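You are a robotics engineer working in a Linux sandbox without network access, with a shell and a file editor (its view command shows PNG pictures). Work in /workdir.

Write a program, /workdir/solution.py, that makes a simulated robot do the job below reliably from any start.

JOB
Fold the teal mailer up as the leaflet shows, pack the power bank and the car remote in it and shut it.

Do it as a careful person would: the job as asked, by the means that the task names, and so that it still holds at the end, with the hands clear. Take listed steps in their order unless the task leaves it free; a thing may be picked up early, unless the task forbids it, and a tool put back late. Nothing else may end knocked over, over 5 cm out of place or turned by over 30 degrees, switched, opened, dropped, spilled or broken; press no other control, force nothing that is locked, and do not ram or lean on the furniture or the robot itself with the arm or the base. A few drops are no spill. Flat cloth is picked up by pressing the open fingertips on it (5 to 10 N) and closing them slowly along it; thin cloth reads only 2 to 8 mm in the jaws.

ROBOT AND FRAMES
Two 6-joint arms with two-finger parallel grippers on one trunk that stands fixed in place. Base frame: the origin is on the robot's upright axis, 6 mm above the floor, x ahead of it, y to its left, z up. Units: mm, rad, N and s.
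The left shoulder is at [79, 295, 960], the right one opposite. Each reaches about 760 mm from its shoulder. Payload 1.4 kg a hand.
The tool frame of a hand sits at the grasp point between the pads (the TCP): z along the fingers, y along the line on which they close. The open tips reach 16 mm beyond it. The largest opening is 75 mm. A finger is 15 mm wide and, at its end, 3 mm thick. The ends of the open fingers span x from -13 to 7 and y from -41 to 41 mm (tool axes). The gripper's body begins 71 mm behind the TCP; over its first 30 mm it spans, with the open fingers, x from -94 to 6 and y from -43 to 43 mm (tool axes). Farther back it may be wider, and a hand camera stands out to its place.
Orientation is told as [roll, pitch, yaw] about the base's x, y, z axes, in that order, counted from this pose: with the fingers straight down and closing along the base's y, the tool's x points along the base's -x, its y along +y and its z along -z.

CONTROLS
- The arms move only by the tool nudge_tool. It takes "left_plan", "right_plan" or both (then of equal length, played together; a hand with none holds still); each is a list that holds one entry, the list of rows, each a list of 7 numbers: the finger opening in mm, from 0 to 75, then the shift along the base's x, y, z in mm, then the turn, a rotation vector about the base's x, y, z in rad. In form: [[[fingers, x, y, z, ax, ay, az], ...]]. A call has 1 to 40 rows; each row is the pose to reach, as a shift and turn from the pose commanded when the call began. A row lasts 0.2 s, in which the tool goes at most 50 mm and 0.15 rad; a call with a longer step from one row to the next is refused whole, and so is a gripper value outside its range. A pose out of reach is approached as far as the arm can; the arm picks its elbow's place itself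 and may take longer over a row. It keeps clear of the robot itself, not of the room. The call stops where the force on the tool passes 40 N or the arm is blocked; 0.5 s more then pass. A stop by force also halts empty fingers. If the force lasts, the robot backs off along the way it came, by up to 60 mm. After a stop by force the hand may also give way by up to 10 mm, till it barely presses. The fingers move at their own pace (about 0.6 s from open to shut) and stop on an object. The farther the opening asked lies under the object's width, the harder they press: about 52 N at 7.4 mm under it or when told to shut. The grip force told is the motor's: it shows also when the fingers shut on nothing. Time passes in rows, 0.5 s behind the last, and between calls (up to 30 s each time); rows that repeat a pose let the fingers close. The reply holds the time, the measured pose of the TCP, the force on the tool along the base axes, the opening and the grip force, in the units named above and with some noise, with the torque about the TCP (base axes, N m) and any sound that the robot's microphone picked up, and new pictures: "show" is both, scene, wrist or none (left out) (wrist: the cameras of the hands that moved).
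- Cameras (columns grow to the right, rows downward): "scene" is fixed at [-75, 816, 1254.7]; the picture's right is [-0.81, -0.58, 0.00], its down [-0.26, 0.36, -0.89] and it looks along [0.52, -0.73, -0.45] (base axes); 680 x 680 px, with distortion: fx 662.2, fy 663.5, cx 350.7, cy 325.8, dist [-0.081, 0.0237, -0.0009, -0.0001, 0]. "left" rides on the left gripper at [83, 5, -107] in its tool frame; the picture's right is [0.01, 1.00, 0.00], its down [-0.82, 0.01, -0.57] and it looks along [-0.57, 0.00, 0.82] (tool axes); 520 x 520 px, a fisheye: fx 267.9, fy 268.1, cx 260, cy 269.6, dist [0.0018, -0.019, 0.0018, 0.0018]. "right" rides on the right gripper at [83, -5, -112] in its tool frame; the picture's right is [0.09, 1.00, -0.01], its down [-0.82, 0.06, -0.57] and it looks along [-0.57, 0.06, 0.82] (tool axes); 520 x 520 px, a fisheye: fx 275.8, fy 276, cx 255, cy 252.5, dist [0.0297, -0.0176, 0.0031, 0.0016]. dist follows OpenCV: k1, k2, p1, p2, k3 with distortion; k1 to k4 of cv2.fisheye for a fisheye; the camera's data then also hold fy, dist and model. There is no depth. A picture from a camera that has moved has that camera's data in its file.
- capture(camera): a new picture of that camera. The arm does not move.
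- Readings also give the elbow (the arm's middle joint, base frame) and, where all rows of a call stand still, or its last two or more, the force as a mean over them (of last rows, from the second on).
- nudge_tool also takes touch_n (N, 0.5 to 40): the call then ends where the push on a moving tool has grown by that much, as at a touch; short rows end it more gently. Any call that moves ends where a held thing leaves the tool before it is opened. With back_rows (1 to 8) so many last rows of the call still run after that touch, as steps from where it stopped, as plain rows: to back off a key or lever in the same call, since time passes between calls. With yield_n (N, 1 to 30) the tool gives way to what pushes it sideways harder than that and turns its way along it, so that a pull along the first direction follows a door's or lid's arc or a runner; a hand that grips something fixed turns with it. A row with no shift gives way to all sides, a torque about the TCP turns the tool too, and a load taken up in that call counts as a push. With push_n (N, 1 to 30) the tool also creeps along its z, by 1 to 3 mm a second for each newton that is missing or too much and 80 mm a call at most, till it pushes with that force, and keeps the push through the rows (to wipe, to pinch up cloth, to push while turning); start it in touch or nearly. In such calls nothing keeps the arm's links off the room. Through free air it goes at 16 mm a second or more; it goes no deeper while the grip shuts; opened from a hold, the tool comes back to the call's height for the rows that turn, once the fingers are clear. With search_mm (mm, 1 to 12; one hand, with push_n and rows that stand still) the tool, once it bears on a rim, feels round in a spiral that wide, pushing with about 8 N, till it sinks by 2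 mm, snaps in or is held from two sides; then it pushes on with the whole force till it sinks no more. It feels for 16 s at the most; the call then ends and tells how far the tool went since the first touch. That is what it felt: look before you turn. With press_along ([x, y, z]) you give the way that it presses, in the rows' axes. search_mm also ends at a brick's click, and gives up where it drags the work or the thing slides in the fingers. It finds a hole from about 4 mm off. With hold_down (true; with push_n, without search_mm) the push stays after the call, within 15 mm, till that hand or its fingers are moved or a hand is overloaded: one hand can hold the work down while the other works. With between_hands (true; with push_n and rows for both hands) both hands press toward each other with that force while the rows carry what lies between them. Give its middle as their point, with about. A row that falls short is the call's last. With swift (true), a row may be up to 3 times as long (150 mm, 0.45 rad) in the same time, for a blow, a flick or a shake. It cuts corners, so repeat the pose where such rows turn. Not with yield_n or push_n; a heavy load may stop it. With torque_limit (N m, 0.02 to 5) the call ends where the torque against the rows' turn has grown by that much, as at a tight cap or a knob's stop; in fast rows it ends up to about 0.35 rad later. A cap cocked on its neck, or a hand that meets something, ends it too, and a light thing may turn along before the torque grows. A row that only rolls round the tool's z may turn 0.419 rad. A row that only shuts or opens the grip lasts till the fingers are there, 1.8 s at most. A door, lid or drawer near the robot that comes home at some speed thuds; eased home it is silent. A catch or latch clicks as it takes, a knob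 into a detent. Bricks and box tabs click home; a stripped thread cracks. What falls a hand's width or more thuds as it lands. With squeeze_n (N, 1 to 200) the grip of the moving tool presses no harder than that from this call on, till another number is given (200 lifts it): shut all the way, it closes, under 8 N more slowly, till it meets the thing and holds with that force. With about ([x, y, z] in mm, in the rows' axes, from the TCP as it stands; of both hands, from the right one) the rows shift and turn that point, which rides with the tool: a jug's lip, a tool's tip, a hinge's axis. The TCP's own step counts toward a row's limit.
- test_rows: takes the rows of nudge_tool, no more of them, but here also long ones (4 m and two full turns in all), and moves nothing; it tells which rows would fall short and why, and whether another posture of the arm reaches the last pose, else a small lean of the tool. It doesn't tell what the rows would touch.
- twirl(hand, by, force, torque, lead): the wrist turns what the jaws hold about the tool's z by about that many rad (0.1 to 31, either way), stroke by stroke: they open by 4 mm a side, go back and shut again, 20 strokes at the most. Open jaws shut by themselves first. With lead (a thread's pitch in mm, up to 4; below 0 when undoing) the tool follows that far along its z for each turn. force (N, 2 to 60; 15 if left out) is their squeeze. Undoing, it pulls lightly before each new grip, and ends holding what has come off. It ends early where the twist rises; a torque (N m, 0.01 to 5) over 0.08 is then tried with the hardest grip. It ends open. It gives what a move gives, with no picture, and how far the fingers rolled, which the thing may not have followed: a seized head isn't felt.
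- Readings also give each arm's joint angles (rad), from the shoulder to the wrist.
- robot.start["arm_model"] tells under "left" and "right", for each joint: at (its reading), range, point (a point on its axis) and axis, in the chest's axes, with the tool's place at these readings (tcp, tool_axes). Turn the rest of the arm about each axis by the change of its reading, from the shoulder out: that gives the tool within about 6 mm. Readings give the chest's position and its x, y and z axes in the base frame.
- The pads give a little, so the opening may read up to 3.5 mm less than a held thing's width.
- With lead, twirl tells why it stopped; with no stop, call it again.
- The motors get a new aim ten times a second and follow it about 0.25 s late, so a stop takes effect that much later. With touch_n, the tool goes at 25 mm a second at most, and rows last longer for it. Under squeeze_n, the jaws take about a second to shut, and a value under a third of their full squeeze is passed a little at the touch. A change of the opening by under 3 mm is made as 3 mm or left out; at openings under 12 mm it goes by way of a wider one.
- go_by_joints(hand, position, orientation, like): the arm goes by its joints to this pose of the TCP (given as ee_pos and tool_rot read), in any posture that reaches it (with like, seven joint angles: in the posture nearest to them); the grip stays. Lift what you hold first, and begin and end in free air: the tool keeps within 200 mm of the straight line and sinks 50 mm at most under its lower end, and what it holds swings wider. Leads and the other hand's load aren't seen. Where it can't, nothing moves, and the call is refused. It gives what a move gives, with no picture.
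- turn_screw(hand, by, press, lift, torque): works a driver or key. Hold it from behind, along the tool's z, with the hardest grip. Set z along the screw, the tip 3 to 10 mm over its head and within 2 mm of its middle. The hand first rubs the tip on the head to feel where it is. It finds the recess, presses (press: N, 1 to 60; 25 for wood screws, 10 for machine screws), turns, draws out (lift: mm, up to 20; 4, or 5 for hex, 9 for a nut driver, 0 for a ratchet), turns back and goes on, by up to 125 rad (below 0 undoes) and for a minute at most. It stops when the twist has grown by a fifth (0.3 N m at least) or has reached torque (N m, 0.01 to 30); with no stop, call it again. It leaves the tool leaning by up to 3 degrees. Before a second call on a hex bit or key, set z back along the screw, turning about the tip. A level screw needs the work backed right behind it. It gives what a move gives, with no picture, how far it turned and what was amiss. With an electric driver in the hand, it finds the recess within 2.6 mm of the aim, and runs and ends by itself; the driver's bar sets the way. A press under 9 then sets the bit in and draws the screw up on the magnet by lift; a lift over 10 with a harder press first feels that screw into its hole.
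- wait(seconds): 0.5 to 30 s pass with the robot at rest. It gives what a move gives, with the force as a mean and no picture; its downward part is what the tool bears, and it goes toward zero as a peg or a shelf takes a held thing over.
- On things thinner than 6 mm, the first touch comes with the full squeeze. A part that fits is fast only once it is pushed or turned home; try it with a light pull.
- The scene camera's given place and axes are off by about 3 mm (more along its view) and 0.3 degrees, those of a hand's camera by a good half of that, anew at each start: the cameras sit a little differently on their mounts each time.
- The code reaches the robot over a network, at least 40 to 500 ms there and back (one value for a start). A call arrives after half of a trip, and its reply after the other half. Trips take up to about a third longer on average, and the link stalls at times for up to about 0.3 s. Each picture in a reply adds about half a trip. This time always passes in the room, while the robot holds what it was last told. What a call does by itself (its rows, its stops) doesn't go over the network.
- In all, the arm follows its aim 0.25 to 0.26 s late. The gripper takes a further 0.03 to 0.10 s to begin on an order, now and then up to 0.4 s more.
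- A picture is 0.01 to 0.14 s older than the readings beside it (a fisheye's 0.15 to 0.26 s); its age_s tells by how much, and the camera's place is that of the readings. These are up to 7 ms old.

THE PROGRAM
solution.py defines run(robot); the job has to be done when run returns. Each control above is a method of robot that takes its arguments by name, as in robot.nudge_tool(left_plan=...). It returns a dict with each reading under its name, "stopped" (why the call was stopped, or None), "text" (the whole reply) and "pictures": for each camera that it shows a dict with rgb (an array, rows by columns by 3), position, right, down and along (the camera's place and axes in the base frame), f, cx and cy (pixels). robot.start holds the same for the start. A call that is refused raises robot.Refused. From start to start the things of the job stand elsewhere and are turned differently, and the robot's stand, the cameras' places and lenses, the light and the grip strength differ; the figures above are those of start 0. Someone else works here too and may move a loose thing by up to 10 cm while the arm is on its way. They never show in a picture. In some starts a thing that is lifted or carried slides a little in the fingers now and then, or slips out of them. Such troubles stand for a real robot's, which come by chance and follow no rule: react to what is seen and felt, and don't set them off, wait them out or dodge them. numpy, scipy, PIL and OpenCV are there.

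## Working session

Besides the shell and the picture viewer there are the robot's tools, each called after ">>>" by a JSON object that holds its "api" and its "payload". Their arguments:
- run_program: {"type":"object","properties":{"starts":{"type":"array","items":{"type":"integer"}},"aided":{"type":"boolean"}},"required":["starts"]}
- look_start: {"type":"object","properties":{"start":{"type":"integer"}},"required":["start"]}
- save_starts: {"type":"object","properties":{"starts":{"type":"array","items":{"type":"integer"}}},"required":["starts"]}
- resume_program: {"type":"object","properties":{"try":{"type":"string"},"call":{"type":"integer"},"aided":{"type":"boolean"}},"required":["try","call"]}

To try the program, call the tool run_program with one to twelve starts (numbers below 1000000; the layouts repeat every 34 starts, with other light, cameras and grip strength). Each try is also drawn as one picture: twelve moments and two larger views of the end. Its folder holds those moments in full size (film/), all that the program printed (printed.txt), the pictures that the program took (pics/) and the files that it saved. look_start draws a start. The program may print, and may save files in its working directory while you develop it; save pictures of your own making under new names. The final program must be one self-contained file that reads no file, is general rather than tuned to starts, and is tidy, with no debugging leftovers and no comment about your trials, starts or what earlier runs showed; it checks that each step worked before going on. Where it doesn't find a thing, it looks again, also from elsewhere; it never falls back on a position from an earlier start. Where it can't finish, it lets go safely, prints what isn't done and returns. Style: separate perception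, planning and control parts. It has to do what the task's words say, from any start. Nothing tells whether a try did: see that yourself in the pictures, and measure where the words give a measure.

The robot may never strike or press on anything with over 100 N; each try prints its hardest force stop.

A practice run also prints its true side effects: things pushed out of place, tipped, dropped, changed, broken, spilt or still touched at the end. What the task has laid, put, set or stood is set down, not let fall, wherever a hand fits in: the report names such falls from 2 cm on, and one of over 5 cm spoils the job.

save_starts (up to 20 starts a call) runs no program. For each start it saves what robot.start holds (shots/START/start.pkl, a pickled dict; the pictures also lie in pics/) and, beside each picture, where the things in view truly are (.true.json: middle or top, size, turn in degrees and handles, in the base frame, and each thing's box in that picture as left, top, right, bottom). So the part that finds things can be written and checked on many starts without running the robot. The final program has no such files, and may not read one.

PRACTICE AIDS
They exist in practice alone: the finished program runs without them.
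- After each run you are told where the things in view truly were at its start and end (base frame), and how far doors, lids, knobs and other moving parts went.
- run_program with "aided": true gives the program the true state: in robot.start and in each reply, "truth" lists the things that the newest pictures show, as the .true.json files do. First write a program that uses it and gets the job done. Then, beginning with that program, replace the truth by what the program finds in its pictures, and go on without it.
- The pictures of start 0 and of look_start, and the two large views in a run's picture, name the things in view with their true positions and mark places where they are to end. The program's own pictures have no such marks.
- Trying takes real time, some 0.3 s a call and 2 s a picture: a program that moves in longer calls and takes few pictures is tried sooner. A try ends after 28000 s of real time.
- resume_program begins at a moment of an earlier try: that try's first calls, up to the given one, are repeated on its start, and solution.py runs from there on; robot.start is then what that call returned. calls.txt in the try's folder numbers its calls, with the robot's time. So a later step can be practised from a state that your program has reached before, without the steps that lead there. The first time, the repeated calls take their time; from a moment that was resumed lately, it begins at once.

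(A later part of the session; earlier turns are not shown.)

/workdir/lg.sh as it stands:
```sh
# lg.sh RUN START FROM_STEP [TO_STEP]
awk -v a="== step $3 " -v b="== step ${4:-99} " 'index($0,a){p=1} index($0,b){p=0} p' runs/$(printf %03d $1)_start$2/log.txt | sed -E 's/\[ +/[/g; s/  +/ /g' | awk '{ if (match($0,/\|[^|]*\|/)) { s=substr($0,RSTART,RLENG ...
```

```bash
cd /workdir && ls runs/080_start22/film; sed -n '400,410p' runs/080_start22/calls.txt | cut -c1-150; for r in "80 22" "80 28" "79 7" "74 7"; do echo "## $r"; bash lg.sh $r 0 | grep "roll_side+9" | cut -c1-110; done
```

```text
00_0s.png
01_37s.png
02_74s.png
03_99s.png
04_141s.png
05_204s.png
06_282s.png
07_392s.png
08_538s.png
09_632s.png
10_746s.png
11_850s.png
400 736.7 s capture
401 739.8 s nudge_tool
402 741.4 s nudge_tool
403 742.8 s nudge_tool
404 746.0 s nudge_tool
405 749.5 s nudge_tool
406 751.9 s nudge_tool
407 756.7 s nudge_tool
408 760.7 s nudge_tool
409 762.5 s nudge_tool
410 767.2 s nudge_tool
## 80 22
289 roll_side+9 r e[-4 1 4] F[3 0 3] o10/0 ri=9 rt=14
290 roll_side+9 r e[-6 0 5] F[2 0 4] o20/0 ri=12 rt=38
291 roll_side+9 r e[-3 -2 0] F[-1 2 5] o28/1 ri=10 rt=68
292 roll_side+9 r e[2 -5 -4] F[1 0 10] o28/2 ro=87 ri=15 rt=95
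293 roll_side+9 r e[4 -5 -6] F[-2 2 8] o28/3 ri=36 rt=92
294 roll_side+9 r e[5 -6 -7] F[0 -1 4] o31/1 ro=88 ri=40 rt=98
295 roll_side+9 r e[2 -5 -4] F[0 -1 3] o31/0 ri=44
296 roll_side+9 r e[1 -5 -3] F[1 -2 3] o23/2 |419 12 y-88|ri=59
298 roll_side+9 r e[-1 -1 0] F[0 0 2] o19/1 |421 13 y-87|ri=89 rt=79
299 roll_side+9 r e[0 1 0] F[1 0 2] o13/3 ri=103 rt=72
328 roll_side+9 l e[5 -1 3] F[-2 0 2] o10/0 lo=90 lt=13 li=9
329 roll_side+9 l e[7 -1 5] F[-2 -1 4] o20/0 lt=36 li=12
330 roll_side+9 l e[3 -3 -1] F[1 0 4] o29/1 lt=66 li=9
331 roll_side+9 l e[-3 -5 -5] F[-1 0 10] o29/2 lo=86 lt=94 li=14
332 roll_side+9 l e[-4 -5 -7] F[1 -1 9] o30/3 lt=89 li=35
333 roll_side+9 l e[-4 -5 -7] F[1 2 2] o33/2 lo=88 lt=98 li=37
334 roll_side+9 l e[-1 -4 -2] F[1 0 3] o30/1 |418 11 y-88|li=41
335 roll_side+9 l e[1 -4 -2] F[-1 -2 1] o24/1 li=56
337 roll_side+9 l e[2 1 1] F[1 0 3] o17/2 |421 10 y-89|lt=78 li=90
338 roll_side+9 l e[1 2 1] F[2 0 1] o13/3 lt=72 li=101
## 80 28
217 roll_side+9 l e[6 0 5] F[-4 -1 3] o10/0 lt=16 li=11
218 roll_side+9 l e[7 0 7] F[-2 0 5] o20/0 lt=39
219 roll_side+9 l e[4 -2 0] F[1 0 4] o28/1 lo=88 lt=74
220 roll_side+9 l e[-2 -6 -5] F[-1 0 8] o29/2 lt=99 li=14
221 roll_side+9 l e[-4 -6 -6] F[1 0 9] o29/2 li=30
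222 roll_side+9 l e[-3 -6 -6] F[1 0 4] o32/2 li=37
223 roll_side+9 l e[-1 -4 -2] F[0 -2 3] o29/1 li=44
224 roll_side+9 l e[1 -3 -2] F[0 -1 2] o25/0 li=56
225 roll_side+9 l e[5 -2 1] F[-2 -3 5] o21/17 |433 -3 y-92|lo=90 lt=94 li=66
227 roll_side+9 l e[2 1 1] F[0 1 3] o14/2 |434 -4 y-92|lt=73 li=100
256 roll_side+9 r e[-7 0 6] F[2 -1 4] o10/0 rt=22 ri=12
257 roll_side+9 r e[-8 -1 7] F[4 -1 7] o20/0 rt=46 ri=8
258 roll_side+9 r e[-10 3 14] F[8 -7 21] o27/0 |435 2 y-88|rbe=92 rt=56 ri=2 rfe=92
259 roll_side+9 r e[-10 4 13] F[7 -7 23] o27/0 rbe=93 rt=95 rfe=93
260 roll_side+9 r e[-9 3 12] F[3 -5 23] o27/0 
261 roll_side+9 r e[-17 17 29] F[2 -4 6] o32/0 |440 5 y-87|rt=87
## 79 7
## 74 7
188 roll_side+9 r e[-6 0 5] F[3 0 2] o10/0 ri=10 rt=15 ro=90
189 roll_side+9 r e[-8 0 5] F[3 -1 4] o20/0 rt=38
190 roll_side+9 r e[-5 -2 1] F[0 2 5] o26/1 rt=64
191 roll_side+9 r e[2 -4 -4] F[1 -1 9] o27/2 ri=14 rt=93 ro=84
192 roll_side+9 r e[3 -5 -6] F[-1 1 9] o27/3 ri=40 rt=85
193 roll_side+9 r e[5 -4 -6] F[0 0 4] o33/2 ri=38 rt=98 ro=89
194 roll_side+9 r e[2 -3 -3] F[0 -1 3] o31/1 ri=43
195 roll_side+9 r e[-1 -3 -2] F[1 -1 3] o24/2 |424 8 y-90|ri=56
196 roll_side+9 r e[-4 -1 1] F[2 -4 5] o20/7 |425 9 y-90|ri=71 rt=91 ro=90
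198 roll_side+9 r e[-1 1 1] F[1 -1 0] o14/2 |425 8 y-90|ri=99 rt=73
```

View /workdir/runs/080_start22/film.png

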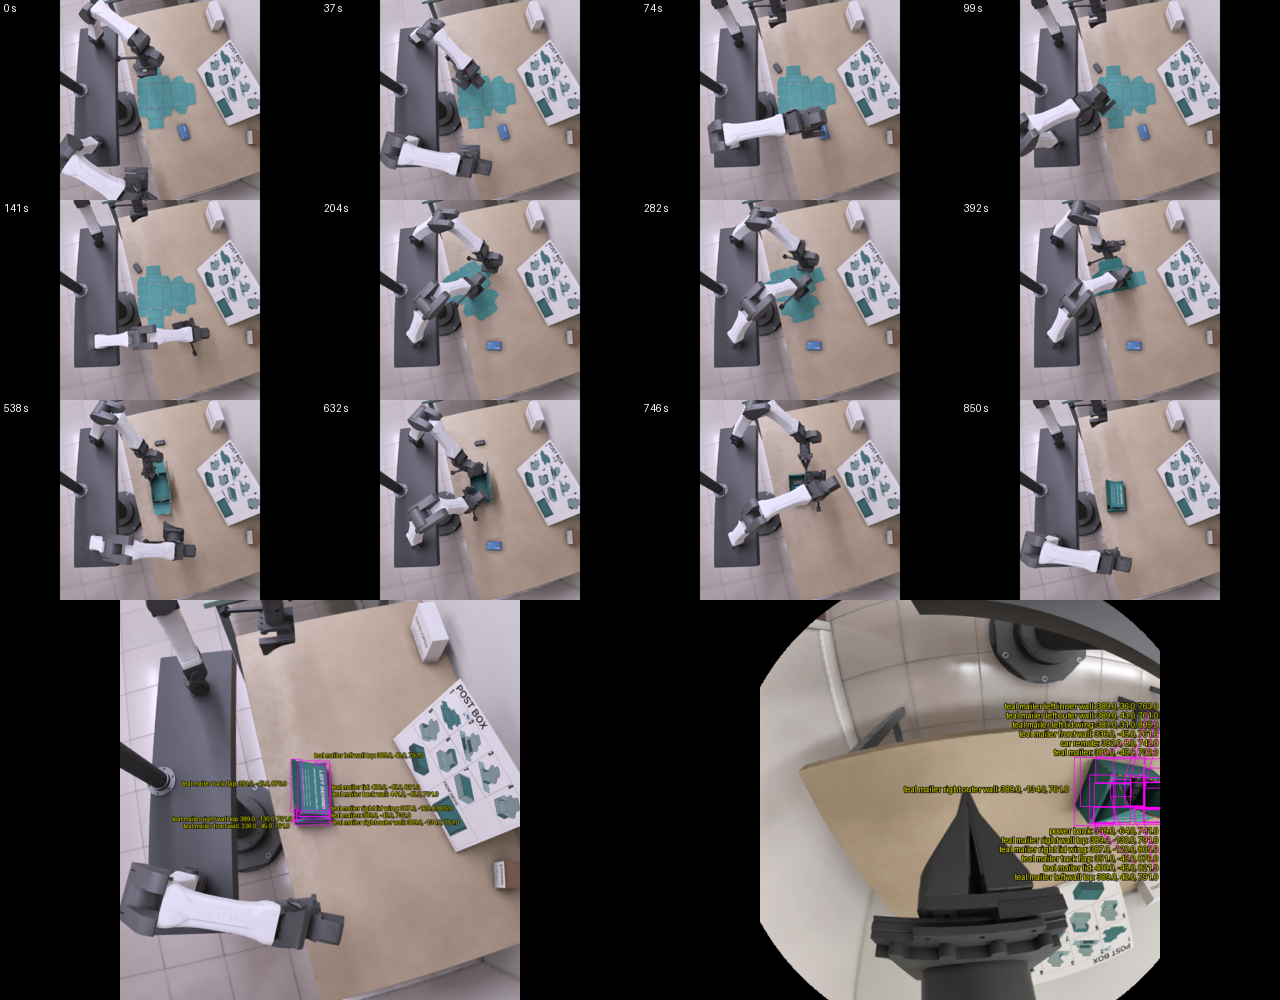

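```bash
cd /workdir && python3 -c "
import cv2
a=cv2.imread('runs/080_start22/film/10_746s.png'); print(a.shape)
h=a.shape[0]; a=a[int(h*.05):int(h*.7),int(h*.2):int(h*.75)]; cv2.imwrite('/tmp/a.png',cv2.resize(a,None,fx=800/a.shape[0],fy=800/a.shape[0],interpolation=cv2.INTER_CUBIC))"; bash lg.sh 79 7 0 | grep -A45 "flaps" | cut -c1-130 | head -60; cat dev/mock.py; grep -n "HAND\b\|def gripper_parts\|def wrist_parts" -A7 src/b_shapes.py | head -50
```

```text
(400, 640, 3)
"""python dev/mock.py START x_c side [first last]: kinematic dry run of the job's steps"""
import sys,os; sys.path.insert(0,'/workdir/dev')
import wrap as W
from wrap import *
from scipy.spatial.transform import Rotation as Rot
def caller():
    f=sys._getframe(2)
    while f.f_code.co_name in ('move','run','look_from','rise','rest','tour','examine','send','rows','command','nudge_tool'): f=f.f_back
    return '%s+%d'%(f.f_code.co_name,f.f_lineno-f.f_code.co_firstlineno)
NOTES={}
def note(kind,v): k=(caller(),kind); NOTES[k]=max(NOTES.get(k,-1e9),v)
def real_hand(op):
    f=gripper_parts(op)[:2]
    return np.vstack([filled(p) for p in f+[corners((-94,6),(-43,43),(-53,-101)),corners((-75,-13),(-31,31),(-101,-165)),corners((68,98),(-15,15),(-95,-125))]])[::3]
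class Mock:
    class Refused(Exception): pass
    def __init__(s,n):
        d,s.T=cam.load(n); s.start=dict(d); s.r=dict(s.start); s.g=Rig(s); s.q={h:s.g.joints(h) for h in HANDS}; s.P=dict(s.g.ordered); s.hold=0; s.n=0
    def nudge_tool(s,**k):
        s.r=r=dict(s.r); r['stopped']=None; r['text']='click'*caller().startswith('latch'); A=dict(s.P); hs=[h for h in HANDS if h+'_plan' in k]; s.n+=1
        for i in range(len(k[hs[0]+'_plan'][0])):
            for h in hs:
                row=k[h+'_plan'][0][i]; G=displaced(A[h],np.array(row[1:])); d=difference(G,s.P[h])
                assert np.linalg.norm(d[:3])<=50 and np.linalg.norm(d[3:])<=.15 and 0<=row[0]<=75
                q=s.g.arms[h].solve(G,s.q[h]); L=s.g.arms[h].limits
                if q is None or (q<L[:,0]).any() or (q>L[:,1]).any(): note(h+' OUT OF REACH',999 if q is None else np.argmax(np.maximum(L[:,0]-q,q-L[:,1]))+1)
                if q is not None: s.q[h]=q
                s.P[h]=G; r[h+'_ee_pos']=G[:3,3].tolist(); r[h+'_tool_rot']=Rot.from_matrix(G[:3,:3]@leaning(180).T).as_euler('xyz').tolist()
                r[h+'_joint angles']=np.insert(s.q[h],2,0).tolist(); r[h+'_opening']=max(row[0],62) if k.get('squeeze_n',200)<15 and row[0]>20 else max(s.hold,row[0])
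            r['time']+=.2; C={}
            for h in HANDS:
                _,pts,ax=s.g.arms[h].forward(s.q[h]); c=apply(s.P[h],[-44,0,-166]); out=ax[4]*np.sign(ax[4]@(pts[4]-c))
                C[h]=np.vstack([apply(s.P[h],real_hand(r[h+'_opening']))]+[p+30*np.vstack([np.eye(3),-np.eye(3)]) for p in (c,c+45*out,pts[3])])
                if meets_trunk(C[h]+[5,0,5]): note(h+' trunk',1)
                if C[h][-60:,2].min()<s.z+12: note(h+' wrist low',s.z-C[h][-60:,2].min())
            d,ix=spatial.KDTree(C[LEFT]).query(C[RIGHT]); j=d.argmin(); d=d[j]
            if d<35: note('hands near',-d)
            if d<20 and os.environ.get('V'): print(caller(),round(d),apply(inverse(s.P[LEFT]),C[LEFT][ix[j]]),apply(inverse(s.P[RIGHT]),C[RIGHT][j]),apply(inverse(e.mailer.place),C[RIGHT][j]))
        r['time']+=.7; return r
_cmd=Arm.command
def command(s,way,joints):
    if os.environ.get('NF'): way=way._replace(force=None)
    if s.posture(way,joints,.02) is None:
        o=_cmd(s,way._replace(force=None),joints); note('leant',np.degrees(np.linalg.norm(difference(o[0],way.pose)[3:])))
    return _cmd(s,way,joints)
Arm.command=command; Rig.run=W._run
REST=dict(front=84,back=88,lid=0,tuck=16,ear=80,outer=45,top=0,inner=0,wing=100)
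def follow(s,views,worked):
    a=dict(s.mailer.angles)
    for k,(lo,li,hi) in worked.items(): a[k]=16 if li==10 else li
    s.mailer=Mailer(s.mailer.place,a); return True
Eyes.follow_mailer=follow; Eyes.view=lambda s,h:None; Eyes.sight_blank=lambda s,v:True; Eyes.sight_item=lambda s,*a,**k:True; Job.check_hold=lambda *a:None
def cov(v,m): cov.n+=5000; return cov.n
cov.n=0; prog.covered_area=cov; Job.check_front=lambda *a:None
class Tab:
    room=clearance=lambda s,p:np.full(p.shape[:-1],300.)
if __name__=='__main__':
    n,xc,side=map(int,sys.argv[1:4]); first,last=map(int,sys.argv[4:6] or (1,99))
    m=Mock(n); job=Job(m); e=job.eyes; t=m.T['teal mailer']; m.z=e.calibration.height=t['centre'][2]; e.table=Tab()
    e.mailer=Mailer(pose(rz(t['yaw']),t['centre']),FLAT); e.items={k:Item(k,pose(rz(m.T[k]['yaw']),m.T[k]['centre']),np.array(m.T[k]['size'])) for k in USUAL_SIZES}
    job.side,job.crosswise,job.facing=side,pose(rz(90-90*side),[xc,-55*side,m.z]),pose(rz(-90),[max(425,xc),0,m.z]); job.rest(*HANDS)
    ds=prog.drag_stroke
    def drag(rig,table,blank,goal):
        sh,tu=slide_between(blank,goal); e.mailer=Mailer(slid(blank,sh*.7,np.clip(tu,-40,40)),FLAT); return ds(rig,table,blank,goal)
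    prog.drag_stroke=drag
    for i,(name,step) in enumerate(job.steps()):
        if first<=i<=last:
            try: step()
            except Trouble as x: print('TROUBLE',name,x,[f.name+str(f.lineno) for f in traceback.extract_tb(x.__traceback__)][1:3])
    print('calls',m.n,'time %.0f'%m.r['time'],'; '.join('%s %s %.0f'%(*k,v) for k,v in NOTES.items()))
126:def gripper_parts(opening):
127-    """Corner points of the convex parts of a gripper, in its tool frame."""
128-    finger = np.array([(7, 0, 16), (-4, 0, 16), (7, 3, 16), (-4, 3, 16), (7, 0, -53), (7, 21, -53), (7, 20, -41),
129-                       (-55, 0, -31), (-55, 14, -31), (-55, 21, -53)]) + [0, opening / 2, 0]
130-    return [finger, finger * [1, -1, 1], corners((-98, 8), (-62, 62), (-42, -100))]
131-
132-
133:def wrist_parts():
134-    """Corner points of the wrist and of the camera on its boom, in the tool frame."""
135-    return [corners((-115, 27), (-70, 70), (-125, -270)), corners((-85, 105), (-25, 25), (-85, -135))]
136-
137-
138-def filled(part):
139-    """Points throughout a convex part."""
140-    blend = np.linspace(0, 1, 6)[:, None, None, None]
--
144:HAND = np.vstack([filled(part) for part in gripper_parts(75) + wrist_parts()])
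145-
146-
147-def meets_trunk(points):
148-    """Whether any point is at the plate that the arms stand on, or at their feet."""
149-    x, y, z = points.T
150-    return bool(((x < 175) & (np.abs(y) < 455) & (z < 880) | (np.hypot(x - 60, np.abs(y) - 300) < 85) & (z < 1000)).any())
```

View /tmp/a.png

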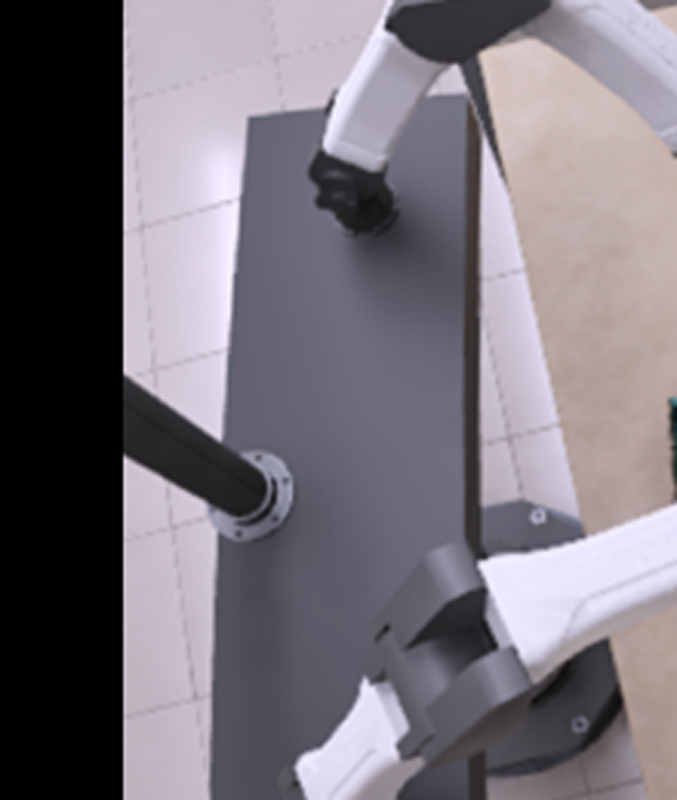

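```bash
cd /workdir && for r in 75 76 77 78 79; do grep -l fold_flaps runs/0${r}_start*/log.txt; done; f=$(grep -l fold_flaps runs/07[5-9]_start*/log.txt | tail -1); grep -A42 "fold_flaps+4" $f | sed -E 's/\[ +/[/g; s/  +/ /g' | cut -c1-130; python3 -c "
import cv2
a=cv2.imread('runs/080_start22/film/10_746s.png'); a=a[60:300,230:480]; cv2.imwrite('/tmp/a.png',cv2.resize(a,None,fx=2.5,fy=2.5,interpolation=cv2.INTER_CUBIC))"; cat src/b_shapes.py | head -124
```

```text
runs/079_start7/log.txt
287 fold_flaps+4 l e[-1 -1 -2] F[-1 2 -1] o49/0 |415 9 y-89|
288 fold_flaps+5 l e[0 -1 0] F[0 3 -1] o49/0 |415 9 y-89|
289 fold_flaps+6 l e[0 -1 -3] F[-1 1 0] o2/52 |415 9 y-89|lid=0
290 fold_flaps+7 r e[2 0 -1] F[1 -5 -2] o45/0 |415 9 y-88|
291 fold_flaps+8 r e[-2 7 6] F[1 -1 6] o45/0 |413 9 y-90|tuck=133 lw=0
292 fold_flaps+9 r e[2 1 0] F[-1 -3 -1] o45/0 |413 9 y-89|tuck=68
293 fold_wing+3 r e[1 -2 0] F[1 2 0] o0/41 |413 9 y-89|
294 fold_wing+4 r e[2 1 0] F[2 -2 -2] o0/41 |416 10 y-88|rw=146
295 fold_wing+5 r e[0 -2 -4] F[-1 0 -2] o0/41 |416 10 y-88|rw=76
296 fold_flaps+12 r e[1 0 -2] F[1 1 -1] o36/0 |416 10 y-88|
297 fold_flaps+13 r e[2 -1 -1] F[1 -1 0] o20/0 |415 10 y-89|rw=152
298 fold_flaps+14 r e[2 -2 -2] F[1 -4 0] o6/53 |414 11 y-89|rw=172
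299 fold_flaps+15 l e[-1 0 0] F[0 -2 0] o30/0 |414 11 y-90|
300 fold_flaps+16 l e[0 -1 1] F[1 -2 0] o30/0 |414 11 y-90|
301 fold_wing+3 l e[-1 -1 -2] F[-1 2 -1] o0/39 |414 12 y-91|
303 fold_wing+4 l e[-3 1 2] F[-2 -2 0] o0/40 |419 12 y-92|lw=156
304 fold_wing+5 l e[1 -1 -1] F[1 0 0] o0/39 |419 13 y-92|lw=92
305 fold_flaps+18 r e[2 0 -2] F[1 1 -1] o35/0 |419 14 y-92|rw=133
306 fold_flaps+19 r e[2 -1 -1] F[-2 -3 0] o35/0 |419 13 y-92|rw=104
307 examine_box+1 r e[1 -1 -1] F[1 0 1] o35/0 l e[1 1 -1] F[0 0 -2] o0/40 |419 13 y-92|lid=-2
 SEEN 0s [422. 9.1] -92.4 tuck=68(68) lfe=81(90) lt=75(81) li=114(98) lw=92(92) rfe=82(90) rbe=84(90) rt=62(80) ri=127(99) rw=104(
310 fold_flaps+24 r e[2 0 0] F[1 -1 1] o0/38 |419 13 y-92|
311 fold_flaps+25 r e[0 -1 -2] F[-2 1 -1] o0/37 |419 13 y-92|rw=92
312 fold_flaps+26 r e[-1 -1 -2] F[-2 0 1] o0/38 |419 13 y-92|
313 examine_box+1 r e[0 0 -1] F[0 -1 0] o0/37 l e[0 0 1] F[-1 -2 0] o0/40 |419 13 y-92|
 SEEN 0s [423.1 9.1] -92.4 lfe=80(90) lt=67(81) li=123(98) rfe=80(90) rbe=83(90) rt=62(80) ri=128(99)
== step 11 shut
316 shut+3 r e[1 -1 -3] F[-1 -1 -1] o0/38 |419 13 y-92|
317 shut+4 l e[-2 -1 0] F[1 3 0] o50/0 |419 13 y-92|
318 shut+5 l e[-5 -2 -7] F[0 2 3] o32/1 |419 13 y-92|lid=5 tuck=131
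319 shut+6 l e[-4 -3 -6] F[0 1 4] o32/3 |416 13 y-92|lid=68 tuck=129
320 shut+7 l e[-1 2 0] F[-1 -1 2] o70/1 |412 12 y-91|tuck=104
321 shut+8 l e[-4 -4 -6] F[-1 0 15] o70/0 |410 13 y-91|lid=91 tuck=88
322 shut+9 l e[-1 0 -1] F[-1 -2 -1] o70/0 |410 13 y-91|
323 examine_box+1 r e[0 0 -2] F[0 0 0] o0/38 l e[0 1 -1] F[1 0 0] o70/0 |410 13 y-91|
 SEEN 0s [413.2 9.4] -91.4 lid=82(91) tuck=89(88) lfe=81(90) lt=63(81) li=128(98) rfe=81(90) rt=62(80) ri=129(99)
== DONE
cpu 8 {'lo': 90, 'lfe': 90, 'front': 89, 'lt': 81, 'lbe': 90, 'back': 91, 'li': 98, 'ri': 99, 'rbe': 90, 'rt': 80, 'rw': 92, 'rfe'
# ================================================================ shapes
# The mailer's frame has its origin in the middle of the floor panel, x to the box's right and y toward the lid.

CARD = 3.0
WALL = 58.0
FRONT, BACK, SIDE = -52.5, 52.5, 88.3
EAR, WING, LID, TUCK, TUCK_END = 85.0, 77.5, 110.5, 212.3, 264.0

Panel = namedtuple('Panel', 'parent point axis outline')
Mailer = namedtuple('Mailer', 'place angles')


def blank_panels():
    """Each panel's parent, crease and outline in the flat blank."""
    def whole(half):
        return half + [(-x, y) for x, y in half[::-1]]

    found = {
        'floor': (None, (0, 0), (1, 0), whole([(SIDE, FRONT), (SIDE, BACK)])),
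        'front': ('floor', (0, FRONT), (-1, 0),
                  whole([(3, -101), (7, -103.5), (9.2, -106.6), (10, -LID), (EAR, -LID), (EAR, FRONT)])),
        'back': ('floor', (0, BACK), (1, 0), whole([(EAR, BACK), (EAR, LID)])),
        'lid': ('back', (0, LID), (1, 0), whole([(WING, LID), (WING, TUCK)])),
        'tuck': ('lid', (0, TUCK), (1, 0),
                 whole([(72.8, TUCK), (72.8, 243), (71, 251), (67, 257.5), (61, 262), (53, TUCK_END)])),
    }
    ear = [(EAR, 55.5), (131, 55.5), (133.5, 58), (133.5, 92.2), (109, 106.8), (EAR, 108.5)]
    for name, s in ((LEFT, -1), (RIGHT, 1)):
        for part, parent, crease, outline in (
                ('front ear', 'front', EAR, [(x, -y) for x, y in ear[::-1]]),
                ('back ear', 'back', EAR, ear),
                ('outer', 'floor', SIDE, [(SIDE, -54), (146.3, -54), (146.3, 54), (SIDE, 54)]),
                ('top', name + ' outer', 146.3, [(146.3, -50), (153.2, -50), (153.2, 50), (146.3, 50)]),
                ('inner', name + ' top', 153.2, [(153.2, -49.7), (209.2, -46.7), (209.2, 46.7), (153.2, 49.7)]),
                ('wing', 'lid', WING, [(WING, 112.5), (92, 117.2), (106, 127.6), (117.3, 141.6), (126.2, 156.3),
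                                       (126.2, 188.6), (WING, 205.9)])):
            found[name + ' ' + part] = (parent, (s * crease, 0), (0, -s), [(s * x, y) for x, y in outline][::s])
    return {name: Panel(parent, np.r_[point, 0.0], np.r_[axis, 0.0], np.c_[outline, np.zeros(len(outline))])
            for name, (parent, point, axis, outline) in found.items()}


PANELS = blank_panels()
FLAT = dict.fromkeys(PANELS, 0.0)
LATCHED = {'front ear': 90, 'back ear': 90, 'outer': 90, 'top': 80, 'inner': 99}


def unfold(mailer):
    """For each panel, the transform from the flat blank to where the panel is."""
    placed = {None: mailer.place}
    for name, panel in PANELS.items():
        turn = rotation(panel.axis * np.radians(mailer.angles[name]))
        placed[name] = placed[panel.parent] @ pose(turn, panel.point - turn @ panel.point)
    return np.array([placed[name] for name in PANELS])


def carried(placed, owners, points):
    """Points of the flat blank, each taken along by the panel that it belongs to."""
    return np.einsum('nij,nj->ni', placed[owners, :3, :3], points) + placed[owners, :3, 3]


def hangs_on(name, crease):
    return name is not None and (name == crease or hangs_on(PANELS[name].parent, crease))


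class Blank:
    """The flat blank as a raster of panel numbers, and as points on its faces and along its panels' rims."""

    CELL, HALF = 0.5, 600

    def __init__(self):
        self.raster = np.full((2 * self.HALF, 2 * self.HALF), -1, np.int16)
        rims = []
        for number, panel in enumerate(PANELS.values()):
            cv2.fillPoly(self.raster, [self.cells(panel.outline)], number)
            for start, end in zip(panel.outline, np.roll(panel.outline, -1, axis=0)):
                length = np.linalg.norm(end - start)
                along = (end - start) / length
                if length > 7:
                    rims += [(number, start + along * distance, along)
                             for distance in np.linspace(2.5, length - 2.5, int(length / 5) + 1)]
        self.rim_owners, self.rim, self.along = map(np.array, zip(*rims))
        self.outward = np.cross(self.along, UP)
        self.creased = self.panel_at(self.rim + 0.8 * self.outward) >= 0
        grid = corners(np.arange(-210, 211, 4), np.arange(-110, 265, 4), [0])
        self.face = grid[self.panel_at(grid) >= 0]
        self.face_owners = self.panel_at(self.face)

    def cells(self, points):
        return np.clip(np.round(points[..., :2] / self.CELL) + self.HALF, 0, 2 * self.HALF - 1).astype(np.int32)

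    def panel_at(self, points):
        cells = self.cells(points)
        return self.raster[cells[..., 1], cells[..., 0]]

    def first_hit(self, placed, points):
        """Where the rays from the origin through the points first meet a panel, as a share of the way to them."""
        turns = placed[:, :3, :3]
        eyes, rays = -placed[:, None, :3, 3] @ turns, points @ turns
        share = -eyes[..., 2] / (rays[..., 2] + 1e-12)
        met = self.panel_at(eyes + rays * share[..., None]) == np.arange(len(placed))[:, None]
        return np.where(met & (share > 0), share, np.inf).min(axis=0)


BLANK = Blank()

BANK, REMOTE = 'power bank', 'car remote'
USUAL_SIZES = {BANK: np.array([92, 54, 16.0]), REMOTE: np.array([72, 36, 16.0])}
CORNER_RADII = {BANK: 4, REMOTE: 9}

# An item's frame has its origin in the item's middle and x along its length.
Item = namedtuple('Item', 'name place size')


def item_hull(item):
    """Points of an item's rounded surface, as shares of its size."""
    half, radius = item.size / 2, CORNER_RADII[item.name]
    octant = np.array([half - [radius, radius, drop] + (radius - inset) * np.array([cos(angle), sin(angle), 0])
                       for angle in (0, 30, 60, 90) for inset, drop in ((0, 3), (0.9, 0.9), (3, 0))])
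    return (octant[:, None] * corners(*[(-1, 1)] * 3)).reshape(-1, 3) / item.size


def mailer_parts(mailer):
    return [apply(placed, panel.outline) for placed, panel in zip(unfold(mailer), PANELS.values())]
```

View /tmp/a.png

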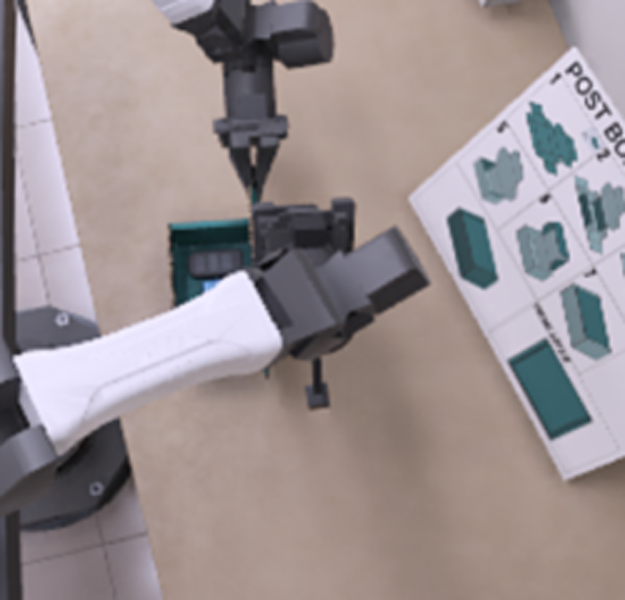

